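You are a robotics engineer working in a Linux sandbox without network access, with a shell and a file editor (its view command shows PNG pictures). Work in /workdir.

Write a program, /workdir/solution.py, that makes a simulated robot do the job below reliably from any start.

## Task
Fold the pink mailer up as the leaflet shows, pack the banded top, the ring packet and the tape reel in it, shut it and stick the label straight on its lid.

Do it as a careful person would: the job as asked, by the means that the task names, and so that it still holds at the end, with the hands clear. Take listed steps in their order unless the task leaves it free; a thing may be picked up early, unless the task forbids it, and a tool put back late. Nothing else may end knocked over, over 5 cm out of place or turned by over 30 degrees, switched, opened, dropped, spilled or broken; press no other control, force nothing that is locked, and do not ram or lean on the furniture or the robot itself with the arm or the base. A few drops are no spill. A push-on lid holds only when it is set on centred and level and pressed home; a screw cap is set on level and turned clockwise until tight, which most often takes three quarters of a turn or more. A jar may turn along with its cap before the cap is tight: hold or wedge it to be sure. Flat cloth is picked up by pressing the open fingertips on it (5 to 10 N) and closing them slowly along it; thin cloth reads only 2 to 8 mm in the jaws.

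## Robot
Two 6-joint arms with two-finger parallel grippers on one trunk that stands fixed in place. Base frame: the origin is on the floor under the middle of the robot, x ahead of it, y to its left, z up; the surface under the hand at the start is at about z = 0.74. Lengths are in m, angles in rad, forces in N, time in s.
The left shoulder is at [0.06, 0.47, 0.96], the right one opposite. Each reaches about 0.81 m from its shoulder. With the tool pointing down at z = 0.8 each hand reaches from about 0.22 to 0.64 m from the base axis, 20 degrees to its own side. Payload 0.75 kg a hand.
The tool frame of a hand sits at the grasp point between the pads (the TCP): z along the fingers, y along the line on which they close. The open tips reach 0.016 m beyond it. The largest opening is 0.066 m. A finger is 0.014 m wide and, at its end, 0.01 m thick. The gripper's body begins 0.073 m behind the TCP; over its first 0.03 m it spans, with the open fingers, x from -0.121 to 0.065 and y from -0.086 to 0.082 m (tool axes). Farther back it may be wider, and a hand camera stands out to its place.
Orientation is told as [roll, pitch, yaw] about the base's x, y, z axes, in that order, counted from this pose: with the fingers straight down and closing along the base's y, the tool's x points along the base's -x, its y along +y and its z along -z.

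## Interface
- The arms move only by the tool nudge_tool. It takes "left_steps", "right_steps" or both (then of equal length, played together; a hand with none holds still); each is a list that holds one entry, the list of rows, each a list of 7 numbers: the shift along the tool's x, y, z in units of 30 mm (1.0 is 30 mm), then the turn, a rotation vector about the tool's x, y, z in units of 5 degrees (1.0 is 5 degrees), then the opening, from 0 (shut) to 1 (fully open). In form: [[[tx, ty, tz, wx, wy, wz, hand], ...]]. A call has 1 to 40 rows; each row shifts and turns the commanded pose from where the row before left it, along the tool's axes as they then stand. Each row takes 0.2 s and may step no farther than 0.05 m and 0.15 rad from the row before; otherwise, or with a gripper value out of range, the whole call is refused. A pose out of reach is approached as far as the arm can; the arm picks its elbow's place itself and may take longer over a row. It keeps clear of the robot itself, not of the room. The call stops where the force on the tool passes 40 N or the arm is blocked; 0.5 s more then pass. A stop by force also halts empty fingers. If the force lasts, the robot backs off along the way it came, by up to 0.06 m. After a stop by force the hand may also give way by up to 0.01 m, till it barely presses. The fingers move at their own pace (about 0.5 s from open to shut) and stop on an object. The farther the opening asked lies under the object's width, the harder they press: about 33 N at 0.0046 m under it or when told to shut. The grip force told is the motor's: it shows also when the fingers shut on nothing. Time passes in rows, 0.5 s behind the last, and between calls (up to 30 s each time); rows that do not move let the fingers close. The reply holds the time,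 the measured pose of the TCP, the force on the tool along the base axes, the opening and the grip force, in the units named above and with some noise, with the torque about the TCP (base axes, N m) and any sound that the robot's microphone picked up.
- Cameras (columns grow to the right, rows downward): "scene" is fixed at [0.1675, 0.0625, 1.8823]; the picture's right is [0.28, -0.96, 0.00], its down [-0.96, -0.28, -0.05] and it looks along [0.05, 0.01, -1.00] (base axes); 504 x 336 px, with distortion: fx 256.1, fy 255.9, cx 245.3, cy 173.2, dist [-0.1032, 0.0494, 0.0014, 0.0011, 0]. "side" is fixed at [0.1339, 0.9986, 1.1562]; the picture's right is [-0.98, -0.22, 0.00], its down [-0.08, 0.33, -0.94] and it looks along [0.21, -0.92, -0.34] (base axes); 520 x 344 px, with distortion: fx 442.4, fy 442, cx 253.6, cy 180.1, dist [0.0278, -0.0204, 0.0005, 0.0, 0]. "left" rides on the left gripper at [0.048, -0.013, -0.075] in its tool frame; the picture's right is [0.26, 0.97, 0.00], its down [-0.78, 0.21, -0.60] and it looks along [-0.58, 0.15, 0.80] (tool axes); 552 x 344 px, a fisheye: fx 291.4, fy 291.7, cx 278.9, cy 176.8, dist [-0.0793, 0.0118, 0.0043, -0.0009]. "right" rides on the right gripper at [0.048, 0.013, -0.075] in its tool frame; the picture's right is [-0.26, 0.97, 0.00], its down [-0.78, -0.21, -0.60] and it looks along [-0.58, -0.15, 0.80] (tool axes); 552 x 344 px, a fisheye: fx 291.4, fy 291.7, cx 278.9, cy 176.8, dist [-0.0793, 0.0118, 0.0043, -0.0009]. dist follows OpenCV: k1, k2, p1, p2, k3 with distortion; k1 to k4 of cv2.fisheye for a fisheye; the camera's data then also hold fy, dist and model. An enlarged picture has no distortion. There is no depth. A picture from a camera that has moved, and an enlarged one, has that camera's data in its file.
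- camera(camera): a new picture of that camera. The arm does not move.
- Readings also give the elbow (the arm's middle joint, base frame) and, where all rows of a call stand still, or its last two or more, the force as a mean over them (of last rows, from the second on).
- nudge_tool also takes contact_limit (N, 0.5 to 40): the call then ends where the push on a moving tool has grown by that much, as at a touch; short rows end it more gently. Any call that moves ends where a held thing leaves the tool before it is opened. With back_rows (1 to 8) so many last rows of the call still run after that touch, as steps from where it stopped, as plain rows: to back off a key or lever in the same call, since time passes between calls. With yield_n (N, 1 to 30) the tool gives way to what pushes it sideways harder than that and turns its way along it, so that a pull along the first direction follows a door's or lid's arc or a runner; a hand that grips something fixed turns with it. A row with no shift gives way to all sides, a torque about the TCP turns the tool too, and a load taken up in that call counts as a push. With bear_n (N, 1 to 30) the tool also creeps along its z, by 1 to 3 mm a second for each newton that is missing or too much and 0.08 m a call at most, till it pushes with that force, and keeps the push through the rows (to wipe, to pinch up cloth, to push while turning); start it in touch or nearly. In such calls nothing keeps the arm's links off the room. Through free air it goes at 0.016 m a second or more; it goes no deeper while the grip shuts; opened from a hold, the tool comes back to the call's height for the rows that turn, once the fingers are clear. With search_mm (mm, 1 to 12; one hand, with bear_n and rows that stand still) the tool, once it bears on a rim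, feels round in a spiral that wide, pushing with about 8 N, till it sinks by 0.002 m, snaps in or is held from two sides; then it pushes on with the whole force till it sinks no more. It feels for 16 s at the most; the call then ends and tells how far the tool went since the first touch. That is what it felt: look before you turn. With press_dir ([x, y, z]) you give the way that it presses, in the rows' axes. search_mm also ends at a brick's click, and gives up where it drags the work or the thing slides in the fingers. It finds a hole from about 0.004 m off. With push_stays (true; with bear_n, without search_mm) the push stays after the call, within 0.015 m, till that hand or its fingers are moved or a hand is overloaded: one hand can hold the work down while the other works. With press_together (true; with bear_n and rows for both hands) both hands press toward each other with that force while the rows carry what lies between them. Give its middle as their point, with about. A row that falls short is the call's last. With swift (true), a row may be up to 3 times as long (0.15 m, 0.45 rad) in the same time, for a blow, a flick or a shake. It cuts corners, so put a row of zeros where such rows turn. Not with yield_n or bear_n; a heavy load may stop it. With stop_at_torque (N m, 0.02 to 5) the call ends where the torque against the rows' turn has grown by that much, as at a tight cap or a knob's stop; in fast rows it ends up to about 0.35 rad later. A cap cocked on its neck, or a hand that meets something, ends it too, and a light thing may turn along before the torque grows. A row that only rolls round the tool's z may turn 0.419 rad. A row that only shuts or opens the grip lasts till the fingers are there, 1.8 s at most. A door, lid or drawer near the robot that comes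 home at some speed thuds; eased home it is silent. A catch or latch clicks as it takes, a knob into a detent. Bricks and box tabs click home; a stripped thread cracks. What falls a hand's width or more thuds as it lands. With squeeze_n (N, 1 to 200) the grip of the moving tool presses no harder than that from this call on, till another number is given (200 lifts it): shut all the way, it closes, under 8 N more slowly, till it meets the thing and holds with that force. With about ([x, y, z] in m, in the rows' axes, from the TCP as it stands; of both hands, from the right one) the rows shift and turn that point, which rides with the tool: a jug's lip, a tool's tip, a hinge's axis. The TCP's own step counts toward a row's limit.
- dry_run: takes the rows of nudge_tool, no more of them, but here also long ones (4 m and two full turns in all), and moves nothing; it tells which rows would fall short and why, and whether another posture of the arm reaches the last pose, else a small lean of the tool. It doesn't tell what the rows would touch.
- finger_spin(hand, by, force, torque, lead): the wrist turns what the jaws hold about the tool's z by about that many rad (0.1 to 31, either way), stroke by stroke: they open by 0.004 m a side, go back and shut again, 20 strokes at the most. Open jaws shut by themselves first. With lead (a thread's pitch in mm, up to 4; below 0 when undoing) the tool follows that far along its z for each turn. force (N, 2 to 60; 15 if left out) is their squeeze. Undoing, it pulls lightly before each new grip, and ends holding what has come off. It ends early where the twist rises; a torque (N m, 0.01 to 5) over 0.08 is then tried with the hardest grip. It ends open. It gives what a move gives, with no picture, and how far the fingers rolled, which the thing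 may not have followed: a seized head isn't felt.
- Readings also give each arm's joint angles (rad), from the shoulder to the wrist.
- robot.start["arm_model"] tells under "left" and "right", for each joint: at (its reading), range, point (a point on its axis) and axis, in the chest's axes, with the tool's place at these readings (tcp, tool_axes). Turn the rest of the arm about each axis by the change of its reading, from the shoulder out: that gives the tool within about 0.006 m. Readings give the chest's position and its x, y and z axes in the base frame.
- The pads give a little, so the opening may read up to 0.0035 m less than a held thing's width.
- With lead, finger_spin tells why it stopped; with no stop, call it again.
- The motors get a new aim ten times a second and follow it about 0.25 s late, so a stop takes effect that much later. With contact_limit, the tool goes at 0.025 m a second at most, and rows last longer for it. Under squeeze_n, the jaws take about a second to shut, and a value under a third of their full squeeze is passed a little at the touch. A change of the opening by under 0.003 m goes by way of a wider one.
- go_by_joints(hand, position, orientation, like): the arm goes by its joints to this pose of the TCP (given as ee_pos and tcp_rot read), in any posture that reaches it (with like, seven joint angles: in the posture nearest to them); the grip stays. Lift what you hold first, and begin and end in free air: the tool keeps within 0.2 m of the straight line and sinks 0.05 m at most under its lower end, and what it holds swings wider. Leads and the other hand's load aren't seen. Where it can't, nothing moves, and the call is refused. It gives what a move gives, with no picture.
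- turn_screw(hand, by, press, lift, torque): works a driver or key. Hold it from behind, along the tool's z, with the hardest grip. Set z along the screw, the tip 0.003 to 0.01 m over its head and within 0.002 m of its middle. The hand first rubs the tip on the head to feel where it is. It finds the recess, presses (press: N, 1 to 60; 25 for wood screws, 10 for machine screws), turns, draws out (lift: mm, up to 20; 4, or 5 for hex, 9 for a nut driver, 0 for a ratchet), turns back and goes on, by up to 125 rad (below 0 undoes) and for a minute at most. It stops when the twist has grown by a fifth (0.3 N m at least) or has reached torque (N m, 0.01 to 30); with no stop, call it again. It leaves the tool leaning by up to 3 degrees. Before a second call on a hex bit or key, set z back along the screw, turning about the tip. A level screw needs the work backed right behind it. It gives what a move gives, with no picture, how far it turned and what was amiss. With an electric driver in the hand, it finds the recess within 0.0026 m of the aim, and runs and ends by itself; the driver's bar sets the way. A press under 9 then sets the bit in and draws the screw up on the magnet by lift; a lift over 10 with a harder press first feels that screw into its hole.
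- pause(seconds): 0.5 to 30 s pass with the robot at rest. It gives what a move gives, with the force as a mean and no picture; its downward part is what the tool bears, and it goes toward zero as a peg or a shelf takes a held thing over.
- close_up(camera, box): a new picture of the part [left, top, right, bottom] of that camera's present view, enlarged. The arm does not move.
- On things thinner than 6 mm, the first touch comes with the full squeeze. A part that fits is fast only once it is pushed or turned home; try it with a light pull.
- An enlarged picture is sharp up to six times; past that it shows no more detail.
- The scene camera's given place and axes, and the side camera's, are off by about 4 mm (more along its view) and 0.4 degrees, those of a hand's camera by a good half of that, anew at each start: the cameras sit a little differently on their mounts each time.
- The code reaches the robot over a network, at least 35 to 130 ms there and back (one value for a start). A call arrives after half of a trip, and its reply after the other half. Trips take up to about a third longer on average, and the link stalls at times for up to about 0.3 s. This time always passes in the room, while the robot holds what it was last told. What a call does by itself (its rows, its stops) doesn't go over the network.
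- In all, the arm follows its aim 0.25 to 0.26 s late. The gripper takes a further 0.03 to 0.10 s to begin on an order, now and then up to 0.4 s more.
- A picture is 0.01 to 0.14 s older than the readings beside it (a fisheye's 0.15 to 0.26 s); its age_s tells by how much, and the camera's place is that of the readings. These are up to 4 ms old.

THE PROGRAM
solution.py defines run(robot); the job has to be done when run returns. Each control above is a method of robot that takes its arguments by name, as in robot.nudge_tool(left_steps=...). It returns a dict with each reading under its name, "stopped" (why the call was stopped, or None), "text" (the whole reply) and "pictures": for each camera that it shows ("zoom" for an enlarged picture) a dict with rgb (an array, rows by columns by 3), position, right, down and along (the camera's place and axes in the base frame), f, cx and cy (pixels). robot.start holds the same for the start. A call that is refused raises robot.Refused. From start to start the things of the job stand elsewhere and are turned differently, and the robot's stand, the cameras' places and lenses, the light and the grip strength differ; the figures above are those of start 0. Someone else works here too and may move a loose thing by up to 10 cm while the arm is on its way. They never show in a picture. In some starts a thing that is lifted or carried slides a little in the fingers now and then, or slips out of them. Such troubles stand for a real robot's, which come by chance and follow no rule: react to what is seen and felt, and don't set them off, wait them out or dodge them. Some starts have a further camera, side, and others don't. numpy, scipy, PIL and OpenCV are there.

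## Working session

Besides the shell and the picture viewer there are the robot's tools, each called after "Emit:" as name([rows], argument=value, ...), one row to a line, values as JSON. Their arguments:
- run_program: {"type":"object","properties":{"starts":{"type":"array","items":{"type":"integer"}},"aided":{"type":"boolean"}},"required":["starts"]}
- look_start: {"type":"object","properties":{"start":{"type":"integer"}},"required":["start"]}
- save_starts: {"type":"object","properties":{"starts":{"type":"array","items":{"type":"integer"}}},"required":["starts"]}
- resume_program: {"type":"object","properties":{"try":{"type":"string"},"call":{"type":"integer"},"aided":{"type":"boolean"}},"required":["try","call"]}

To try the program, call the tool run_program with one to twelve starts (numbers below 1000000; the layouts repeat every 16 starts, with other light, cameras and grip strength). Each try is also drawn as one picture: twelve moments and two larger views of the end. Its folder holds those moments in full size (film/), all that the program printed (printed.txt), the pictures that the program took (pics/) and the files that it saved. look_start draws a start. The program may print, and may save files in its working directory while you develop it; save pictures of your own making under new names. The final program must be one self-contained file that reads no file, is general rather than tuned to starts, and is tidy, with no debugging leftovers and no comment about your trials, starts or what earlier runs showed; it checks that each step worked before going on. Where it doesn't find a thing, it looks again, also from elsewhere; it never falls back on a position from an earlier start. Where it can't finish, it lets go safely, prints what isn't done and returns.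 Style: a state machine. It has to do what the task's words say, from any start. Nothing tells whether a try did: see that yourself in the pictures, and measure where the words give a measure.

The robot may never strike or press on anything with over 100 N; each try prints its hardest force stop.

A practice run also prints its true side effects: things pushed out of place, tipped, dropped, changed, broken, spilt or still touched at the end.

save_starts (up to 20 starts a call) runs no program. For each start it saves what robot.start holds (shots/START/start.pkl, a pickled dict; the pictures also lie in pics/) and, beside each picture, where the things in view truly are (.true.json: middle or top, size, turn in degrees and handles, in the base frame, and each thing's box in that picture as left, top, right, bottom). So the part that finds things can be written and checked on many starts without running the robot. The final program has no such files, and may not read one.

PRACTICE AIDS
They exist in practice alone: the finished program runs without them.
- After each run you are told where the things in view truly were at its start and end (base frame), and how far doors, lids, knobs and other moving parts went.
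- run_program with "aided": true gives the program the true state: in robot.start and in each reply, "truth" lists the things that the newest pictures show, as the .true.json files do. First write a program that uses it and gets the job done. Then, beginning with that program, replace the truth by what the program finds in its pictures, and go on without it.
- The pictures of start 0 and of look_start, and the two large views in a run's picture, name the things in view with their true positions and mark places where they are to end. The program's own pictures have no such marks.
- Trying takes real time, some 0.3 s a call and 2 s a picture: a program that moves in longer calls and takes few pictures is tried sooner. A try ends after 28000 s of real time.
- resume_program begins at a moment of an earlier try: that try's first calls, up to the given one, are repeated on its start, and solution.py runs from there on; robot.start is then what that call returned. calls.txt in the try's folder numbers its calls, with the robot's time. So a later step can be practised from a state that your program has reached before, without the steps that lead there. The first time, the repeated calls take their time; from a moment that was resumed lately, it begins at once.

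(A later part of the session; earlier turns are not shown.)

```bash
cd /workdir && head -40 runs/083_start5/printed.txt && wc -l src/*.py stages.py dev.py && ls runs/083_start5 runs/083_start5/pics | head -60
```

```text
restored /workdir/runs/071_start5/ck_packed.pkl 292
  look [-0.7  0.9  0.2] 265 {'back': '82.4+-0.1'}
[305] 01 tuck: R[ 55 77 205] e[0 0 0] F[ 3 -3 2] w2  FW=81 LBE=90 LFE=90 LIW=96 LOW=90 LWT=83 ltab u75.7 w1.1 | box [-6 -7  1] yaw -0.2 tilt 0
[307] 02 rolled: R[ 54 -1 147] e[-1 0 0] F[ 2 -3 5] w2  LBE=89 LFE=90 LIW=96 LLW=-10 LOW=90 LWT=84 L=19 RWT=80 TF=103 ltab u75.7 w1.1 | box [-5 -8  1] yaw -0.2 tilt 0
  look [-1.  -1.2 -0.9] 225 {'back': '82.6+-0.3', 'lid': '7.1+-0.6', 'tuck': '50.9+-2.3'}
[309] tuck: R[173 31 192] e[0 0 1] F[-2 5 -6] w33  BW=83 FW=81 LBE=89 LFE=90 LIW=96 LOW=90 LWT=84 L=6 ltab u75.7 w1.0 | box [-7 -6  1] yaw 0.7 tilt 0
[313] 03 pinch: R[ 57 60 130] e[3 4 0] F[ 4 -3 2] w8  LBE=89 LFE=90 LIW=94 LOW=90 LWT=86 L=6 RLW=161 RWT=79 TF=52 ltab u75.8 w0.8 | box [-7 -6  2] yaw 0.7 tilt 0
[315] 04 wing: R[190 51 173] e[ 0 2 -1] F[-3 7 -4] w36  BW=82 FW=81 LBE=89 LFE=89 LIW=94 LOW=90 LWT=86 L=6 TF=52 ltab u75.6 w0.8 | box [-7 -6  2] yaw 0.7 tilt 0
  look [1.8 1.9 0.2] 325 {'back': '83.7+-0.5', 'lid': '2.8+-0.9', 'tuck': '159.9+-23.5'}
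[331] 05 pinch: L[-58 61 130] e[-4 3 0] F[-3 -6 2] w9  LLW=160 LWT=86 L=4 RBE=90 RFE=90 RIW=100 RLW=91 ROW=90 RWT=79 TF=51 ltab u75.6 w0.8 rtab u75.6 w1.5 | box [-5 -7  2] yaw 0.3 tilt 1
[333] 06 wing: L[-189 54 175] e[1 1 0] F[ 1 7 -5] w37  BW=82 FW=82 L=5 RBE=90 RFE=90 RIW=100 RLW=90 ROW=90 RWT=79 TF=51 ltab u75.6 w0.8 rtab u75.7 w1.5 | box [-5 -7  1] yaw 0.3 tilt 0
  look [-2.3 -0.3 -0.1] 333 {'back': '80.2+-1.1', 'lid': '6.8+-1.8', 'tuck': '172.1+-34.1', 'front': '81.7+-0.3'}
[340] 07 wings:   LBE=89 LFE=89 LIW=94 LLW=90 LOW=90 LWT=86 TF=51 ltab u75.6 w0.9 rtab u75.6 w1.6 | box [-6 -6  1] yaw 0.7 tilt 0
== checkpoint wings: call 340, t=672.0
[351] 08 3: L[ 51 17 192] e[ 6 -10 -5] F[ 8 8 -1] w48 R[55 60 33] e[ 0 -2 2] F[-4 4 -5] w0  BW=82 LBE=89 LLW=90 LWT=85 L=6 RBE=89 RIW=100 RLW=90 RWT=79 TF=54 ltab u75.5 w0.9 rtab u75.6 w1.6 | box [  10 -134   22] yaw -6.3 tilt 25
[353] 09 7: L[ 49 8 179] e[ 4 -7 -1] F[8 8 1] w48 R[55 60 33] e[ 0 -2 2] F[-3 5 -4] w0  BW=82 LBE=89 LLW=90 LWT=85 L=6 RBE=89 RIW=100 RLW=90 RWT=79 TF=72 ltab u75.5 w0.9 rtab u75.6 w1.6 | box [  10 -133   23] yaw -6.3 tilt 26
[355] 10 12: L[ 48 3 159] e[ 3 -5 -3] F[1 1 5] w48 R[55 60 33] e[ 0 -2 2] F[-3 4 -4] w0  BW=82 LLW=90 LWT=85 L=10 RBE=89 RIW=100 RLW=90 ROW=90 RWT=79 TF=105 ltab u75.5 w0.9 rtab u75.6 w1.6 | box [  10 -131   26] yaw -6.3 tilt 30
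[357] 11 20: L[ 47 -2 141] e[ 2 -3 -4] F[1 4 6] w48 R[55 61 34] e[ 0 -2 3] F[-2 5 -4] w0  BW=82 LLW=90 LWT=85 L=11 RBE=89 RIW=100 RLW=90 ROW=90 RWT=79 TF=130 ltab u75.5 w0.9 rtab u75.6 w1.6 | box [  10 -131   27] yaw -6.3 tilt 32
[359] 12 30: L[ 48 -12 126] e[ 3 -6 -4] F[1 2 4] w47 R[55 61 34] e[ 0 -2 3] F[-2 5 -3] w0  BW=82 LLW=90 LWT=85 L=10 RBE=89 RIW=100 RLW=90 ROW=90 RWT=79 TF=136 ltab u75.5 w0.9 rtab u75.6 w1.6 | box [   7 -137   32] yaw -8.3 tilt 39
[361] 13 42: L[ 48 -21 110] e[ 3 -9 -7] F[1 1 4] w48 R[55 61 34] e[ 0 -2 3] F[-2 5 -4] w0  BW=82 FW=82 LLW=90 LWT=85 L=8 RIW=100 RLW=90 ROW=90 RWT=79 TF=98 ltab u75.5 w0.9 rtab u75.6 w1.6 | box [   3 -147   42] yaw -9.3 tilt 58
[363] 14 54: L[ 47 -22 99] e[ 2 -7 -6] F[1 3 3] w48 R[55 61 34] e[ 0 -2 3] F[-3 4 -4] w0  BW=82 FW=82 LLW=90 LWT=85 L=9 RFE=89 RIW=100 RLW=90 RWT=79 TF=99 ltab u75.5 w0.9 rtab u75.6 w1.6 | box [   2 -152   45] yaw -8.3 tilt 64
[365] 15 64: L[ 45 -23 91] e[ 0 -5 -5] F[1 3 3] w48 R[54 61 34] e[-1 -2 4] F[-3 4 -4] w0  BW=82 FW=82 LLW=90 LWT=85 L=10 RFE=89 RIW=100 RLW=90 RWT=79 TF=98 ltab u75.5 w0.9 rtab u75.6 w1.6 | box [   3 -157   46] yaw -7.3 tilt 68
[367] 16 74: L[ 46 -27 84] e[ 1 -6 -6] F[-7 -4 1] w48 R[54 61 34] e[-1 -2 4] F[-3 3 -3] w0  BW=82 FW=82 LLW=90 LWT=85 L=10 RFE=89 RIW=100 RLW=90 RWT=79 TF=98 ltab u75.5 w0.9 rtab u75.6 w1.6 | box [   3 -162   48] yaw -7.3 tilt 74
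[369] 17 pressed: L[ 44 -41 67] e[ -1 -9 -15] F[-4 -2 2] w66 R[54 61 36] e[-1 -2 5] F[-3 3 -3] w0  FW=82 LLW=90 LWT=85 L=6 RFE=89 RIW=100 RLW=90 ROW=90 RWT=79 TF=102 ltab u75.4 w0.9 rtab u75.6 w1.6 | box [   3 -171   50] yaw -6.3 tilt 82
  look [-33.7  -1.7  13.2] 32 {}
[376] 18 shut:   FW=82 LBE=89 LFE=89 LIW=94 LLW=90 LOW=90 LWT=85 ltab u75.6 w0.9 rtab u75.6 w1.6 | box [ -30 -135   50] yaw -17.5 tilt 82
[383] 19 home: L[ -5 -21 66] e[ -5 -3 -11] F[1 0 2] w0  BW=82 FW=82 LFE=89 LIW=94 LLW=90 LOW=90 LWT=85 L=5 RLW=90 TF=72 ltab u75.6 w0.9 rtab u75.6 w1.6 | box [ -30 -135   50] yaw -17.5 tilt 82
True
  look [-15.9  -3.   -3. ] 38 {}
== checkpoint shut: call 386, t=727.1
  392 src/a_base.py
  101 src/a_goods.py
  287 src/b_move.py
  646 src/c_job.py
   61 stages.py
  119 dev.py
 1606 total
runs/083_start5:
calls.txt
ck_shut.pkl
ck_wings.pkl
film
film.png
log.txt
pics
printed.txt
s01_tuck_side.pkl
s01_tuck_side.png
s02_rolled_side.pkl
s02_rolled_side.png
s03_pinch_side.pkl
s03_pinch_side.png
s04_wing_side.pkl
s04_wing_side.png
s05_pinch_side.pkl
s05_pinch_side.png
s06_wing_side.pkl
s06_wing_side.png
s07_wings_scene.pkl
s07_wings_scene.png
s07_wings_side.pkl
s07_wings_side.png
s08_3_side.pkl
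s08_3_side.png
s09_7_side.pkl
s09_7_side.png
s10_12_side.pkl
s10_12_side.png
s11_20_side.pkl
s11_20_side.png
s12_30_side.pkl
s12_30_side.png
s13_42_side.pkl
s13_42_side.png
s14_54_side.pkl
s14_54_side.png
s15_64_side.pkl
s15_64_side.png
s16_74_side.pkl
s16_74_side.png
s17_pressed_side.pkl
s17_pressed_side.png
s18_shut_scene.pkl
s18_shut_scene.png
s18_shut_side.pkl
s18_shut_side.png
s19_home_side.pkl
s19_home_side.png
solution.py

runs/083_start5/pics:
344_zoom.json
344_zoom.png
351_zoom.json
351_zoom.png
357_zoom.json
357_zoom.png
```

```bash
cd /workdir && cat src/c_job.py
```

```text
# ---------------------------------------------------------------- the job

FLIPPED = vec(0.5, 0.8, 1.6, -1.6, -0.9, 1.5)


def other(hand):
    return "left" if hand == "right" else "right"


class Job:
    def __init__(self, robot):
        self.body = Body(robot)
        self.arms = self.body.arms
        self.place = None
        self.anchor = None
        self.folds = {}

    # -- poses in the mailer's frame, written for the right hand; the left hand's are their mirror images

    def way(self, hand, p=None, R=None, force=None, place=None, **rest):
        place = place or self.place
        mirror = np.diag([SIGN[hand], 1.0, 1.0])
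        return Way(None if p is None else place.at(mirror @ p),
                   None if R is None else place.R @ mirror @ R @ np.diag([1.0, SIGN[hand], 1.0]),
                   force=None if force is None else place.R @ mirror @ force, **rest)

    def tip(self, hand):
        return self.place.local(self.arms[hand].pose()[0]) * [SIGN[hand], 1, 1]

    def go(self, hand, *ways, free=False, **options):
        self.body.move({hand: [self.way(hand, **w) for w in ways]}, free, **options)

    def fly(self, hand, p, R, like=None):
        way = self.way(hand, p, R)
        self.body.jump(hand, way.p, way.R, like)

    def park(self, hand):
        self.body.jump(hand, vec(0.30, -0.42 * SIGN[hand], 1.03), DOWN)

    # -- finding and calibrating

    def limber(self):
        """Move both hands up, down, out and in through free air, to learn their joints' friction."""
        def pose(hand, x, y, z):
            return [Way(vec(x, -y * SIGN[hand], z), DOWN, speed=0.1)]

        for point in ((0.36, 0.26, 0.93), (0.36, 0.26, 0.96), (0.40, 0.21, 0.96), (0.40, 0.21, 0.92), (0.36, 0.26, 0.94),
                      (0.39, 0.22, 0.92), (0.39, 0.22, 0.96), (0.35, 0.27, 0.96), (0.35, 0.27, 0.92), (0.30, 0.42, 1.03)):
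            self.body.move({hand: pose(hand, *point) for hand in HANDS}, free=True)

    def survey(self):
        body = self.body
        for hand in HANDS:
            self.park(hand)
        self.limber()
        rough = find_blank(body.picture("scene"))
        if rough is None:
            raise Trouble("the flat mailer was not found")
        above = body.from_above(rough.at(blank_outline()[0]))
        self.place = fit_blank(above, rough)
        views = []
        square = Place(self.place.x[0], self.place.x[1], 0)
        for hand in HANDS:
            for k, (u, v, w, azimuth, tilt, spin) in enumerate((
                    (80, -10, 150, -60, 20, 30), (40, 60, 110, -80, 35, 0), (90, 40, 100, 20, 30, 80),
                    (110, 0, 140, -30, 10, -30), (70, -20, 90, -70, 30, -70), (30, 30, 130, -30, 35, -20))):
                way = self.way(hand, vec(u, v, w), tool(azimuth, tilt, spin), place=square, speed=0.12)
                try:
                    if k == 0:
                        body.jump(hand, way.p, way.R)
                    body.move({hand: [way, Way(rows=2)]}, free=True)
                except Trouble as e:
                    print(hand, k, e)
                    continue
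                view = body.picture(hand)
                weight = locate_camera(view, self.place)
                if weight is not None:
                    views.append((view, weight))
            self.park(hand)
        self.place, rms = calibrate(body, self.place, views)
        print("calibrated", len(views), round(rms, 2), self.place.x, [np.round(a.lag[:, 1:3].ravel() * 1000, 1) for a in self.arms.values()])
        P, N = blank_outline()
        P, N = self.place.at(P), N @ self.place.R.T
        for reach in (14, 6, 3):
            seen, edge, normal = above.match_outline(P, N, reach)
            fit = least_squares(lambda x: np.r_[((above.project(P[seen], turn(x[:3]) @ above.told[0], above.told[1] + x[3:]) - edge) * normal).sum(1), x / 0.005],
                                body.scene_error, loss="soft_l1", f_scale=0.5, x_scale=0.01)
            body.scene_error = fit.x
            body.correct(above)
        body.scene.camera = "scene"
        body.correct(body.scene)

    # -- holding the card down

    def pin(self, hand, p, R, grip, force, aside=0):
        """Stand the fingertips on the flat card."""
        self.fly(hand, p + [aside, 0, 90], R)
        self.go(hand, dict(p=p + [aside, 0, 25], R=R, grip=grip), dict(p=p + [0, 0, 10]), free=True)
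        self.body.settle(hand)
        self.go(hand, dict(p=p, speed=0.02), dict(force=vec(0, 0, -force)))
        self.anchor = (hand, self.place, *self.arms[hand].pose())

    def follow(self):
        """The card has gone where the hand that pins it has."""
        hand, place, p0, R0 = self.anchor
        p1, R1 = self.arms[hand].pose()
        yaw = turn_of(R1 @ R0.T)[2]
        self.place = Place(*(p1 + rot_z(yaw) @ (place.origin - p0))[:2], place.x[2] + yaw)

    def carried(self, goal):
        """The pose of the pinning hand that has the card at `goal`."""
        _, place, p0, R0 = self.anchor
        return goal.at(place.local(p0)), goal.R @ place.R.T @ R0

    def slide(self, x, y):
        """Drag the mailer there with the hand that pins it."""
        hand, goal = self.anchor[0], Place(x, y, self.place.x[2])
        pull = 3 * unit(goal.origin - self.place.origin)
        self.body.move({hand: [Way(force=pull - 10 * EZ), Way(*self.carried(goal), speed=0.05), Way(force=-10 * EZ)]})
        self.follow()

    def square_up(self, goal):
        """Drag the mailer to a place, with the shut fingers of each hand on its side flaps."""
        for _ in range(6):
            miss = goal.x - self.place.x
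            print("  square", np.round(miss * [1000, 1000, 57.3], 1))
            if np.abs(miss / [0.008, 0.012, 0.05]).max() < 1:
                return
            start, end = self.place, Place(*goal.x[:2], self.place.x[2] + np.clip(miss[2], -0.36, 0.36))
            stance = Place(np.clip(start.x[0], 0.29, 0.35), start.x[1], 0)

            def stand(height, place=start, **rest):
                ways = {h: self.way(h, vec(95, 0, height), tool(0, 15, 90), place=stance, **rest) for h in HANDS}
                return {h: Way(place.at(start.local(w.p)), place.R @ start.R.T @ w.R, 0, w.force, w.speed)
                        for h, w in ways.items()}

            def both(*steps, free=False):
                self.body.move({h: [s[h] for s in steps] for h in HANDS}, free)

            for hand, way in stand(90).items():
                if np.linalg.norm(turn_of(way.R.T @ self.arms[hand].pose()[1])) > 0.5:
                    self.body.jump(hand, way.p, way.R)
            both(stand(90, speed=0.15), stand(12), free=True)
            both(stand(4, speed=0.03), stand(4, force=-6 * EZ))
            try:
                both(*[stand(4, Place(*x), speed=0.05) for x in np.linspace(start.x, end.x, 4)[1:]])
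            except Stopped:
                end = start
            both(stand(4, end, force=0 * EZ), stand(40, end))
            self.place = end
            self.look()
        raise Trouble("the mailer could not be squared up")

    def unpin(self):
        hand = self.anchor[0]
        self.follow()
        self.body.move({hand: [Way(*self.carried(self.place), force=np.zeros(3))]})
        aside = 25 * (self.tip(hand)[2] > 50)
        self.go(hand, dict(p=self.tip(hand) + [aside / 2, 0, 25], speed=0.04), dict(p=self.tip(hand) + [aside, 0, 90]), free=True)
        self.anchor = None

    def look(self, **spans):
        """Find the mailer's place from above, and the folds that are named, each within its span of angles."""
        spans = {name.replace("_", " "): span for name, span in spans.items()}
        view = self.body.from_above(np.r_[rim_points(self.place, self.folds, self.body.scene.t),
                                          self.place.at(blank_outline()[0])])
        place, folds = self.place, dict(self.folds)
        for reaches in ((20, 10, 5), (6, 4, 3)):
            for name, (low, high) in spans.items():
                folds[name] = scan_fold([view], place, folds, name, np.arange(low, high + 1, 3))
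            place, folds, doubt, n = fit_mailer([view], place, folds, list(spans), reaches)
        print("  look", np.round((place.x - self.place.x) * [1000, 1000, 57.3], 1), n,
              {k: "%.1f+-%.1f" % (folds[k], doubt[k]) for k in spans})
        self.place, self.folds = place, folds
        if self.anchor:
            self.anchor = (self.anchor[0], place, *self.arms[self.anchor[0]].pose())

    def point(self, panel, uv, folds=None):
        """Where a point of a panel is, for the right hand's side, with these folds."""
        R, t = panel_frames(self.folds if folds is None else folds)[panel]
        return R @ vec(*uv, CARD / 2) + t

    def catch_flap(self, hand, v=-22, grip=0.8):
        """Lay the outer finger's pad against the end of a flat side flap and bend it up by friction, so that it stays
        off the table. The other hand pins the card."""
        arm, edge, R, push = self.arms[hand], (232.8, v), pad_tool(0, 8), -7 * EX
        start = vec(*edge, -1) - pad_corner(R, grip, EX)

        def raised(a):
            shift = self.point("right inner", edge, {"right top": a}) - self.point("right inner", edge, {})
            return dict(p=start + shift, speed=0.06,
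                        force=panel_frames({"right top": a})["right inner"][0] @ push * np.interp(a, [20, 45], [1, 0.5]))

        for _ in range(5):
            self.go(hand, dict(p=start + [8, 0, 10], R=R, grip=grip), free=True)
            self.body.settle(hand)
            unloaded = arm.width
            self.go(hand, dict(p=start + 8 * EX, speed=0.02), dict(force=-2 * EZ),
                    dict(p=start - 2 * EX, force=push - 2 * EZ, rows=3), dict(p=start + [-2, 0, 7], force=push, rows=10),
                    raised(12))
            print("  edge", round((self.tip(hand) - raised(12)["p"])[0], 1), round((arm.width - unloaded) / MM, 1))
            if (self.tip(hand) - raised(12)["p"])[0] > -6 and arm.width - unloaded > 0.5 * MM:
                self.go(hand, *[raised(a) for a in np.linspace(18, 48, 5)],
                        dict(p=raised(48)["p"] + [26, 0, 0], force=0 * EZ), dict(p=start + [14, 0, 25]), free=True)
                return True
            self.go(hand, dict(p=start + [12, 0, 28], force=0 * EZ))
        return False

    def take_flap(self, hand, v=-22, grip=0.8):
        """Swing up the end of a side flap that stands off the table, and shut the fingers on it."""
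        def raised(a, away=0):
            R = pad_tool(0, np.interp(a, [16, 62], [12, 28]))
            edge = self.point("right inner", (232.8 + away, v), {"right top": a})
            return dict(p=edge - 33 * grip * R[:, 1] * np.sign(R[0, 1]) + 15 * R[:, 2], R=R, grip=grip, speed=0.06,
                        force=vec(-cosd(a), 0, -sind(a)) * np.interp(a, [30, 55], [4, 0]) * (away == 0))

        self.go(hand, dict(raised(16, 10), p=raised(16)["p"] + [10, 0, 0]), free=True)
        self.go(hand, dict(raised(16), rows=3), *[raised(a) for a in np.linspace(16, 62, 7)[1:]])
        self.go(hand, dict(p=self.point("right inner", (215, v), {"right top": 62}), grip=0.12, rows=5), dict(grip=0), dict(rows=2))
        return self.arms[hand].width > 1.2 * MM

    # -- the back and front walls

    def pin_flap(self, hand="left"):
        self.pin(hand, vec(142, 0, 6), tool(0, 33), 1, 14)

    def pinch_flap(self, hand):
        """Raise the end of a side flap and take it between the fingers. The other hand pins the card."""
        for _ in range(3):
            self.look()
            self.fly(hand, vec(215, -22, 90), pad_tool(0, 8))
            if self.folds.pop(hand + " top", 0) < 10:
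                self.catch_flap(hand)
            if self.take_flap(hand):
                self.folds[hand + " top"] = 62
                return
            self.go(hand, dict(grip=0.8), dict(p=self.tip(hand) + [30, 0, 50]))
            self.park(hand)
        raise Trouble("the %s side flap could not be lifted" % hand)

    def fork(self, a, crease="back"):
        """The right hand's pose with the lid between its open fingers, when the back wall stands at this angle, or
        when the whole blank is raised by this angle about the front crease."""
        R, grip = tool(0, 60, np.interp(a, [10, 146], [80, -35])), np.interp(a, [100, 101], [1, 0.5])
        p = against(R, {"back": a}, ["lid"], (60, np.interp(a, [30, 100], [171, 151])), -1, grip)
        if crease == "front":
            p = p + 98 * vec(0, cosd(a) - 1, sind(a))
        return dict(p=np.maximum(p, [-np.inf, -np.inf, 41]), R=R, grip=grip)

    def enter_fork(self, a):
        entry = self.fork(a)
        self.fly("right", vec(200, 100, 200), entry["R"], vec(0.5, 0.8, 1.6, -1.6, -0.9, 2.2))
        self.go("right", dict(entry, p=entry["p"] + [95, 0, 30]), dict(entry, p=entry["p"] + [90, 0, 0]),
                dict(entry, speed=0.05), free=True)

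    def swing_fork(self, start, end, crease="back"):
        angles = np.linspace(start, end, int(abs(end - start) / 9) + 2)[1:]
        self.go("right", *[self.fork(a, crease) for a in angles], free=True)

    def leave_fork(self, a):
        leave = self.fork(a)
        self.go("right", dict(p=leave["p"] - 110 * leave["R"][:, 2]), free=True)

    def lift_walls(self):
        """Tip the blank up by its left flap, get a finger under the lid, and break the creases of both long walls."""
        self.park("left")
        self.pin("right", vec(0, -15, 6), tool(0, 33), 0, 14)
        self.pinch_flap("left")
        snap(self, "pinched")
        self.unpin()
        self.tip_blank()

    def tip_blank(self):
        p, R = self.tip("left"), pad_tool(0, 28)
        pitch, pivot = turn(np.radians(10) * EX), vec(0, -121, 0)
        self.go("left", dict(p=pitch @ (p - pivot) + pivot + 2 * EZ, R=pitch @ R, speed=0.04))
        self.place = Place(self.place.x[0] + 0.03, *self.place.x[1:])
        self.go("left", dict(p=pitch @ (p - pivot) + pivot + 2 * EZ, R=pitch @ R, speed=0.04))
        self.enter_fork(0)
        snap(self, "forked")
        self.go("left", dict(p=p + 15 * EZ, R=R, speed=0.04), dict(grip=0.6), dict(p=p + 15 * EZ - 70 * R[:, 2]))
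        self.folds["left top"] = 15
        self.pin("left", vec(20, -75, 6), tool(0, 22, -90), 0, 14)
        snap(self, "pinned")
        self.swing_fork(6, 58, "front")
        snap(self, "front")
        self.swing_fork(58, 10, "front")
        self.unpin()
        snap(self, "free")
        self.folds["front"] = 20
        self.pin("left", vec(0, -28, 6), tool(0, 33), 0, 14)
        self.folds["back"] = 78
        self.swing_fork(15, 78)
        snap(self, "78")
        self.folds["back"] = 30
        self.swing_fork(78, 20)
        self.leave_fork(20)
        self.slide(0.37, self.place.x[1])
        self.unpin()

    def crease_back(self, angle):
        """Fold the back wall over to this angle."""
        rest = self.folds["back"]
        self.enter_fork(rest - 10)
        self.folds["back"] = angle
        self.swing_fork(rest - 10, angle)
< truncated lines 309-380 >
...ear": 84})
        self.go(hand, dict(grip=0.55), dict(p=vec(115, 0, 24), speed=0.05), dict(p=vec(170, -20, 100)), free=True)

    def fold_ears(self, hand):
        self.pin_flap(other(hand))
        self.look(back=(60, 100), front=(60, 100))
        for wall in ("back", "front"):
            self.fold_ear(hand, wall)
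        self.spread_ears(hand)

    def erect(self, hand, wall):
        """Push a long wall in from outside until it is upright."""
        R, panel, uv = (tool(-10, 30), "front", (35, -110)) if wall == "front" else (tool(20, 60), "right wing", (86, 138))
        away = EY if wall == "back" else -EY

        def touch(a):
            return against(R, {wall: a}, [panel], uv)

        rest = self.folds[wall]
        aside = vec(20, 0, 50) if wall == "front" else vec(85, 10, 20)
        self.fly(hand, touch(rest) + 12 * away + aside + [40, 0, 60], R)
        self.go(hand, dict(p=touch(rest) + 12 * away + aside, R=R, grip=0), dict(p=touch(rest) + 12 * away), free=True)
        self.folds[wall] = 95
        self.go(hand, dict(p=touch(95), speed=0.04), dict(rows=3))
        snap(self, "erect")
        self.folds[wall] = 86
        self.go(hand, dict(p=touch(86) + 14 * away, speed=0.04), dict(p=touch(86) + 14 * away + aside),
                dict(p=touch(86) + 14 * away + aside + [40, 0, 60], speed=0.12), free=True)

    def raise_side(self, hand):
        """Take a side flap by its end and stand it upright, which leaves it standing half way."""
        def held(outer, top):
            folds = {"right outer": outer, "right top": top / 2, "right inner": top / 2}
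            return dict(p=self.point("right inner", (215, -22), folds), R=pad_tool(0, 90 - outer - top), speed=0.06)

        self.pinch_flap(hand)
        self.folds.update({hand + " outer": 88, hand + " top": 8, hand + " inner": 8, hand + " front ear": 88, hand + " back ear": 88})
        self.go(hand, *[held(*x) for x in np.linspace((10, 52), (88, 4), 8)[1:]], dict(rows=5))
        snap(self, "upright")
        self.folds.update({hand + " outer": 45})
        self.go(hand, *[held(*x) for x in np.linspace((88, 4), (48, 22), 4)[1:]], dict(grip=0.5))
        self.go(hand, dict(p=self.tip(hand) + [25, 0, 45]), free=True)

    def die(self, u, w, lean, grip, spin=0, **rest):
        """The hand over a side wall, with the end of its outer pad at u and w; `spin` turns it about the inner pad."""
        R = pad_tool(0, lean, -4, 90)
        inner = vec(u, -16, w) - 66 * grip * R[:, 1] * np.sign(R[0, 1])
        R = R @ rot_z(np.radians(spin))
        return dict(p=inner + 33 * grip * R[:, 1] * np.sign(R[0, 1]), R=R, grip=grip, **{"speed": 0.05, **rest})

    def fly_die(self, hand, *pose):
        way = self.die(*pose)
        self.fly(hand, way["p"], way["R"], vec(1, 0.5, 1.5, 0, 1, -2.5))

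    def roll_side(self, hand):
        """Push a side flap up and roll its inner wall over with one finger, while the other backs its outer wall,
        then press the two together and slide the tab into its slot. Tells whether it clicked."""
        die = self.die
        self.fly_die(hand, 280, 190, 33, 1, 55)
        self.go(hand, die(265, 120, 33, 1, 55, speed=0.1), die(255, 56, 33, 1, 55, speed=0.1), free=True)
        self.folds.update({hand + " outer": 90, hand + " top": 65, hand + " inner": 65})
        self.go(hand, die(135, 54, 33, 1, 28), die(92, 42, 25, 0.9, 10), die(85, 36, 0, 0.7), die(85, 20, 0, 0.58), free=True)
        snap(self, "deep")
        self.folds.update({hand + " top": 82, hand + " inner": 98})
        clicks = self.body.clicks
        for _ in range(3):
            self.go(hand, die(85, 22, 0, 0.35, rows=3), die(84.5, 25, 0, 0.14, rows=3), dict(grip=0), dict(rows=2),
                    squeeze_n=200)
            self.go(hand, dict(rows=3), die(82, 20, 0, 0, force=-15 * EZ, rows=6), dict(rows=3), squeeze_n=6)
            snap(self, "shut")
            self.go(hand, dict(force=0 * EZ), die(85, 22, 0, 0.35), squeeze_n=200)
            if self.body.clicks > clicks:
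                break
        self.go(hand, dict(grip=0.5), die(96, 100, 0, 0.5, speed=0.08), free=True)
        return self.body.clicks > clicks

    def hold_side(self, hand):
        """Press on top of a rolled side wall with both fingertips."""
        self.pin(hand, vec(75, -14, 80), tool(0, 36), 0.72, 14, 25)

    def carry(self, hand, goal):
        """Take the mailer by a rolled side wall and slide it to a place."""
        self.fly_die(hand, 96, 170, 0, 0.5)
        self.go(hand, self.die(96, 100, 0, 0.5, speed=0.1), self.die(96, 45, 0, 0.5), free=True)
        self.go(hand, dict(grip=0), dict(rows=2))
        path = [Place(*x) for x in np.linspace(self.place.x, goal.x, 5)[1:]]
        self.place = goal
        self.go(hand, *[self.die(80, 46, 0, 0, place=place) for place in path], dict(grip=0.5), dict(rows=2),
                self.die(96, 100, 0, 0.5), free=True)

    # -- packing

    def search(self, name):
        """Look over the table for one of the goods."""
        self.body.jump("left", vec(0.16, 0.62, 1.05), rot_z(0.9) @ DOWN)
        for low, high in (((0.19, self.place.x[1] + 0.09), (0.62, 0.72)), ((0.19, -0.45), (0.62, 0.3))):
            view = self.body.from_above(np.array([(x, y, TABLE) for x, y in (low, high, (low[0], high[1]), (high[0], low[1]))]), 0)
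            spot = find_good(view, name, low, high, TABLE + 0.014)
            if spot is not None:
                return spot
        return None

    def grasp_turn(self, name, spot, posture):
        """The turn of the left hand over a thing that keeps it clear of the room and is nearest to a posture."""
        arm, p = self.arms["left"], vec(*spot[:2], TABLE + 0.004)
        room = np.r_[BASE_EDGE, rim_points(self.place, self.folds, self.body.scene.t)]
        options = []
        for yaw in spot[2] + np.radians(np.arange(0, 360, 15 if name == "tape reel" else 180)):
            R = rot_z(yaw) @ DOWN
            q = arm.solve(p, R, posture)
            if q is not None and abs(q[5]) < 2.85:
                options.append((abs(q[5] - posture[5]) + max(0, 25 - body_clearance(p, R, room)) / 3, yaw, q))
        if not options:
            raise Trouble("the %s is out of reach" % name)
        return min(options, key=lambda option: option[0])[1:]

    def pick(self, name, spot, posture):
        """Look at a thing from above with the hand's camera, feel for what it lies on, and lift it."""
        body, arm, width = self.body, self.arms["left"], GOODS[name][1] * MM
        yaw, q = self.grasp_turn(name, spot, posture)
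        R, grip = rot_z(yaw) @ DOWN, min(1, (width + 0.013) / 0.066)
        tilted = R @ rot_y(np.radians(20))
        body.jump("left", vec(*spot[:2], 0.94) - tilted @ vec(0.048, 0, -0.091), tilted, q)
        view = body.picture("left")
        seen = find_good(view, name, spot[:2] - 0.09, spot[:2] + 0.09, TABLE + 0.02, MM)
        print("  seen", name, spot, seen, round(find_good.score, 2))
        if seen is None or np.linalg.norm(seen[:2] - spot[:2]) > 0.02:
            return False
        if name != "tape reel":
            R = rot_z(yaw + wrap(seen[2] - yaw, np.pi)) @ DOWN
        fingers = [seen[:2] + side * (33 * grip + 4) * MM * R[:2, 1] for side in (1, -1)]
        p = vec(*seen[:2], TABLE + 0.003 + BOARD * any(on_board(view, finger) for finger in fingers))
        body.move({"left": [Way(p + 0.07 * EZ, R, grip), Way(p + 0.028 * EZ, speed=0.05)]}, free=True)
        body.settle("left")
        body.move({"left": [Way(p, speed=0.04)]})
        print("  floor", p[2], arm.pose()[0][2])
        if body.error("left")[2] < 0.008:
            body.move({"left": [Way(grip=0, rows=4), Way(rows=2)]}, squeeze_n=200)
        held = arm.grip == 0 and abs(arm.width - width) < 0.008
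        print("  width", arm.width)
        body.move({"left": [Way(grip=0 if held else grip), Way(vec(*p[:2], 0.885))]}, holding=held)
        return held and abs(arm.width - width) < 0.008

    def pack(self, name):
        """Pick one of the goods up and lay it in the mailer, on top of those before it."""
        p, R, near = {"banded top": (vec(0, 9, 42), pad_tool(-90, 20, 0, 90), vec(1, 0.5, 1.5, 0, 1, 0)),
                      "ring packet": (vec(0, 6, 25), pad_tool(0, 0, -12, 90), vec(1, 0.5, 1.5, 0, 1, -2.5)),
                      "tape reel": (vec(0, 6, 41), pad_tool(0, 0, -12, 90), vec(1, 0.5, 1.5, 0, 1, -2.5))}[name]
        arm, release, over = self.arms["left"], self.way("left", p, R), p - (125 - p[2]) * R[:, 2]
        posture = arm.solve(release.p, release.R, near)
        spot = self.search(name)
        if spot is None or not self.pick(name, spot, posture):
            return False
        self.go("left", dict(p=vec(200, -40, 145), R=R, speed=0.1), dict(p=over), holding=True)
        self.body.settle("left")
        self.go("left", dict(p=p, speed=0.05), holding=True)
        snap(self, "in", ("side", "left"))
        self.go("left", dict(grip=(arm.width + 0.009) / 0.066, rows=3), dict(rows=2), dict(p=over, speed=0.06),
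                dict(p=vec(200, -40, 145), speed=0.12), free=True)
        return True

    # -- shutting the lid

    def both(self, *ways, free=False, **options):
        self.body.move({hand: [self.way(hand, **w) for w in ways] for hand in HANDS}, free, **options)

    def beside(self, panel, u, v, d, rise, folds, **rest):
        """The hand coming from the side, `rise` degrees off level, closing across a panel, `d` mm before its point (u, v)."""
        R, t = panel_frames(folds)[panel]
        return dict(p=R @ vec(u, v, CARD / 2 + d) + t, R=R @ turn(-np.pi / 2 * EX) @ tool(0, 90 - rise), **rest)

    def at_lid(self, u, s, d, back, lid, grip, **rest):
        return self.beside("lid", u, 122.2 + s, d, 30, {"back": back, "lid": lid}, grip=grip, **{"speed": 0.05, **rest})

    def crease_tuck(self, hand):
        """Take the tuck flap from the side and roll it over."""
        back = self.folds["back"]

        def at(lid, tuck, u=55, **rest):
            return self.beside("tuck", u, 255, 0, 4, {"back": back, "lid": lid, "tuck": tuck}, **{"speed": 0.06, **rest})

        self.fly(hand, at(0, 0, 170)["p"] + 20 * EZ, at(0, 0)["R"], FLIPPED)
        self.go(hand, at(0, 0, 150, grip=0.6), at(0, 0, 90), free=True)
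        self.body.settle(hand)
        self.go(hand, at(0, 0), dict(grip=0.12, rows=3), dict(grip=0), dict(rows=2), squeeze_n=12)
        snap(self, "tuck", centre=(0, 20, 120))
        self.folds.update(lid=24, tuck=102)
        self.go(hand, *[at(24 * t ** 0.7, 102 * t) for t in np.linspace(0, 1, 9)[1:]])
        snap(self, "rolled", centre=(0, 20, 120))
        self.folds.update(lid=8, tuck=54)
        self.go(hand, at(16, 78), at(8, 54), dict(grip=0.5, rows=3), at(8, 54, 175), free=True, squeeze_n=200)

    def crease_wing(self, hand):
        """Sweep a wing in with the front finger till the rear one is behind the lid, and pinch it flat."""
        def at(u, s, d, grip=0.55, **rest):
            return self.at_lid(u, s, d, self.folds["back"], self.folds.get("lid", 0), grip, **rest)

        self.fly(hand, at(190, 90, -38)["p"], at(190, 90, -38)["R"], FLIPPED)
        self.go(hand, at(190, 90, -38), at(116, 52, -38), free=True)
        self.body.settle(hand)
        self.folds[hand + " wing"] = 112
        self.go(hand, at(116, 52, -28), at(110, 53, -7), at(97, 55, 7), at(79, 57, 12), at(60, 56, 10), at(54, 56, 8, 0.35),
                at(54, 56, 3, 0.13, rows=4), dict(rows=18), squeeze_n=200)
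        snap(self, "pinch")
        self.go(hand, at(56, 56, 10), at(115, 62, 10), at(190, 100, 10, speed=0.1), free=True)
        snap(self, "wing")
        self.folds[hand + " wing"] = 88

    def astride(self, lid, tuck, lean=10):
        """The hand over the ridge between lid and tuck flap: its front fingertip on the flap, its rear one on the lid."""
        R, grip = pad_tool(-90, lean, 25, 90), 1 if lid > 78 else 0.72
        frames = panel_frames({"back": 90, "lid": lid, "tuck": tuck})
        front = -R[:, 1] * np.sign(R[1, 1])

        def touch(panel, finger):
            axes, shift = frames[panel]
            corners = [finger * (33 * grip + y) * front + x * R[:, 0] for x in (-7, 7) for y in (0, 10)]
            return axes[:, 2], axes[:, 2] @ shift - max(corners @ axes[:, 2])

        def along(panel, finger, v):
            axes, shift = frames[panel]
            return axes[:, 1], v + axes[:, 1] @ (shift - finger * 33 * grip * front)

        conditions = [touch("lid", -1), along("lid", -1, 170)] if lid > 78 else \
            [touch("tuck", 1), along("tuck", 1, 263) if lid < 20 else touch("lid", -1)]
        return dict(p=np.linalg.solve(*zip((EX, -45), *conditions)), R=R, grip=grip, speed=0.04)

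    def tuck_in(self, hand):
        """Steer the tuck flap in behind the front wall while the other hand backs the box, and press the lid home."""
        stop, R = other(hand), tool(25, 60)
        behind = against(R, {"back": 87}, ["back"], (55, 79))
        self.fly(stop, behind + [100, 10, 70], R)
        self.go(stop, dict(p=behind + [50, 12, 15], R=R, grip=0), dict(p=behind + [0, 8, 0]), free=True)
        self.body.settle(stop)
        self.go(stop, dict(p=behind, speed=0.02))
        lid = self.folds["lid"] + self.folds["back"] - 90
        first = self.astride(lid, self.folds["tuck"])
        first["p"][1] += 73 * cosd(self.folds["back"])
        self.fly(hand, first["p"] + [30, 0, 45], first["R"])
        self.go(hand, dict(first, p=first["p"] + 12 * EZ), free=True)
        self.body.settle(hand)
        path = [(3, 68), (7, 82), (12, 96), (20, 106), (30, 110), (42, 110), (54, 110), (64, 109), (74, 106, 4)]
        self.folds.update(lid=95, tuck=85)
        self.go(hand, first)
        for a in path:
            self.go(hand, self.astride(*a)); snap(self, "%d" % a[0])
        self.go(hand, self.astride(82, 0, -3),
                self.astride(92, 0, -6), dict(force=-6 * EZ), dict(rows=10))
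        snap(self, "pressed")
        self.go(hand, dict(force=0 * EZ), dict(p=self.tip(hand) + [20, 0, 60]), dict(p=vec(120, -36, 170), speed=0.12), free=True)
        self.go(stop, dict(p=behind + [10, 7, 0]), dict(p=behind + [100, 10, 70]), free=True)

    def press_lid(self, hand):
        """Press the lid home near its front edge. Tells whether it went all the way."""
        def at(lid):
            return dict(p=against(R, {"back": 83, "lid": lid}, ["lid"], (0, 198)), R=R, grip=0, speed=0.04)

        R, lid = tool(-30, 15), min(self.folds["lid"], 90)
        self.fly(hand, at(lid)["p"] + [20, 0, 70], R)
        self.go(hand, dict(at(lid), p=at(lid)["p"] + 12 * EZ), free=True)
        self.body.settle(hand)
        self.go(hand, *[at(a) for a in np.linspace(lid, 97, 5)], dict(force=-6 * EZ), dict(rows=15))
        home = self.body.error(hand)[2] < 4 * MM
        snap(self, "home")
        self.folds.update(lid=97, tuck=82)
        self.go(hand, dict(force=0 * EZ), dict(p=at(97)["p"] + [20, 0, 70], speed=0.06), free=True)
        return home
```

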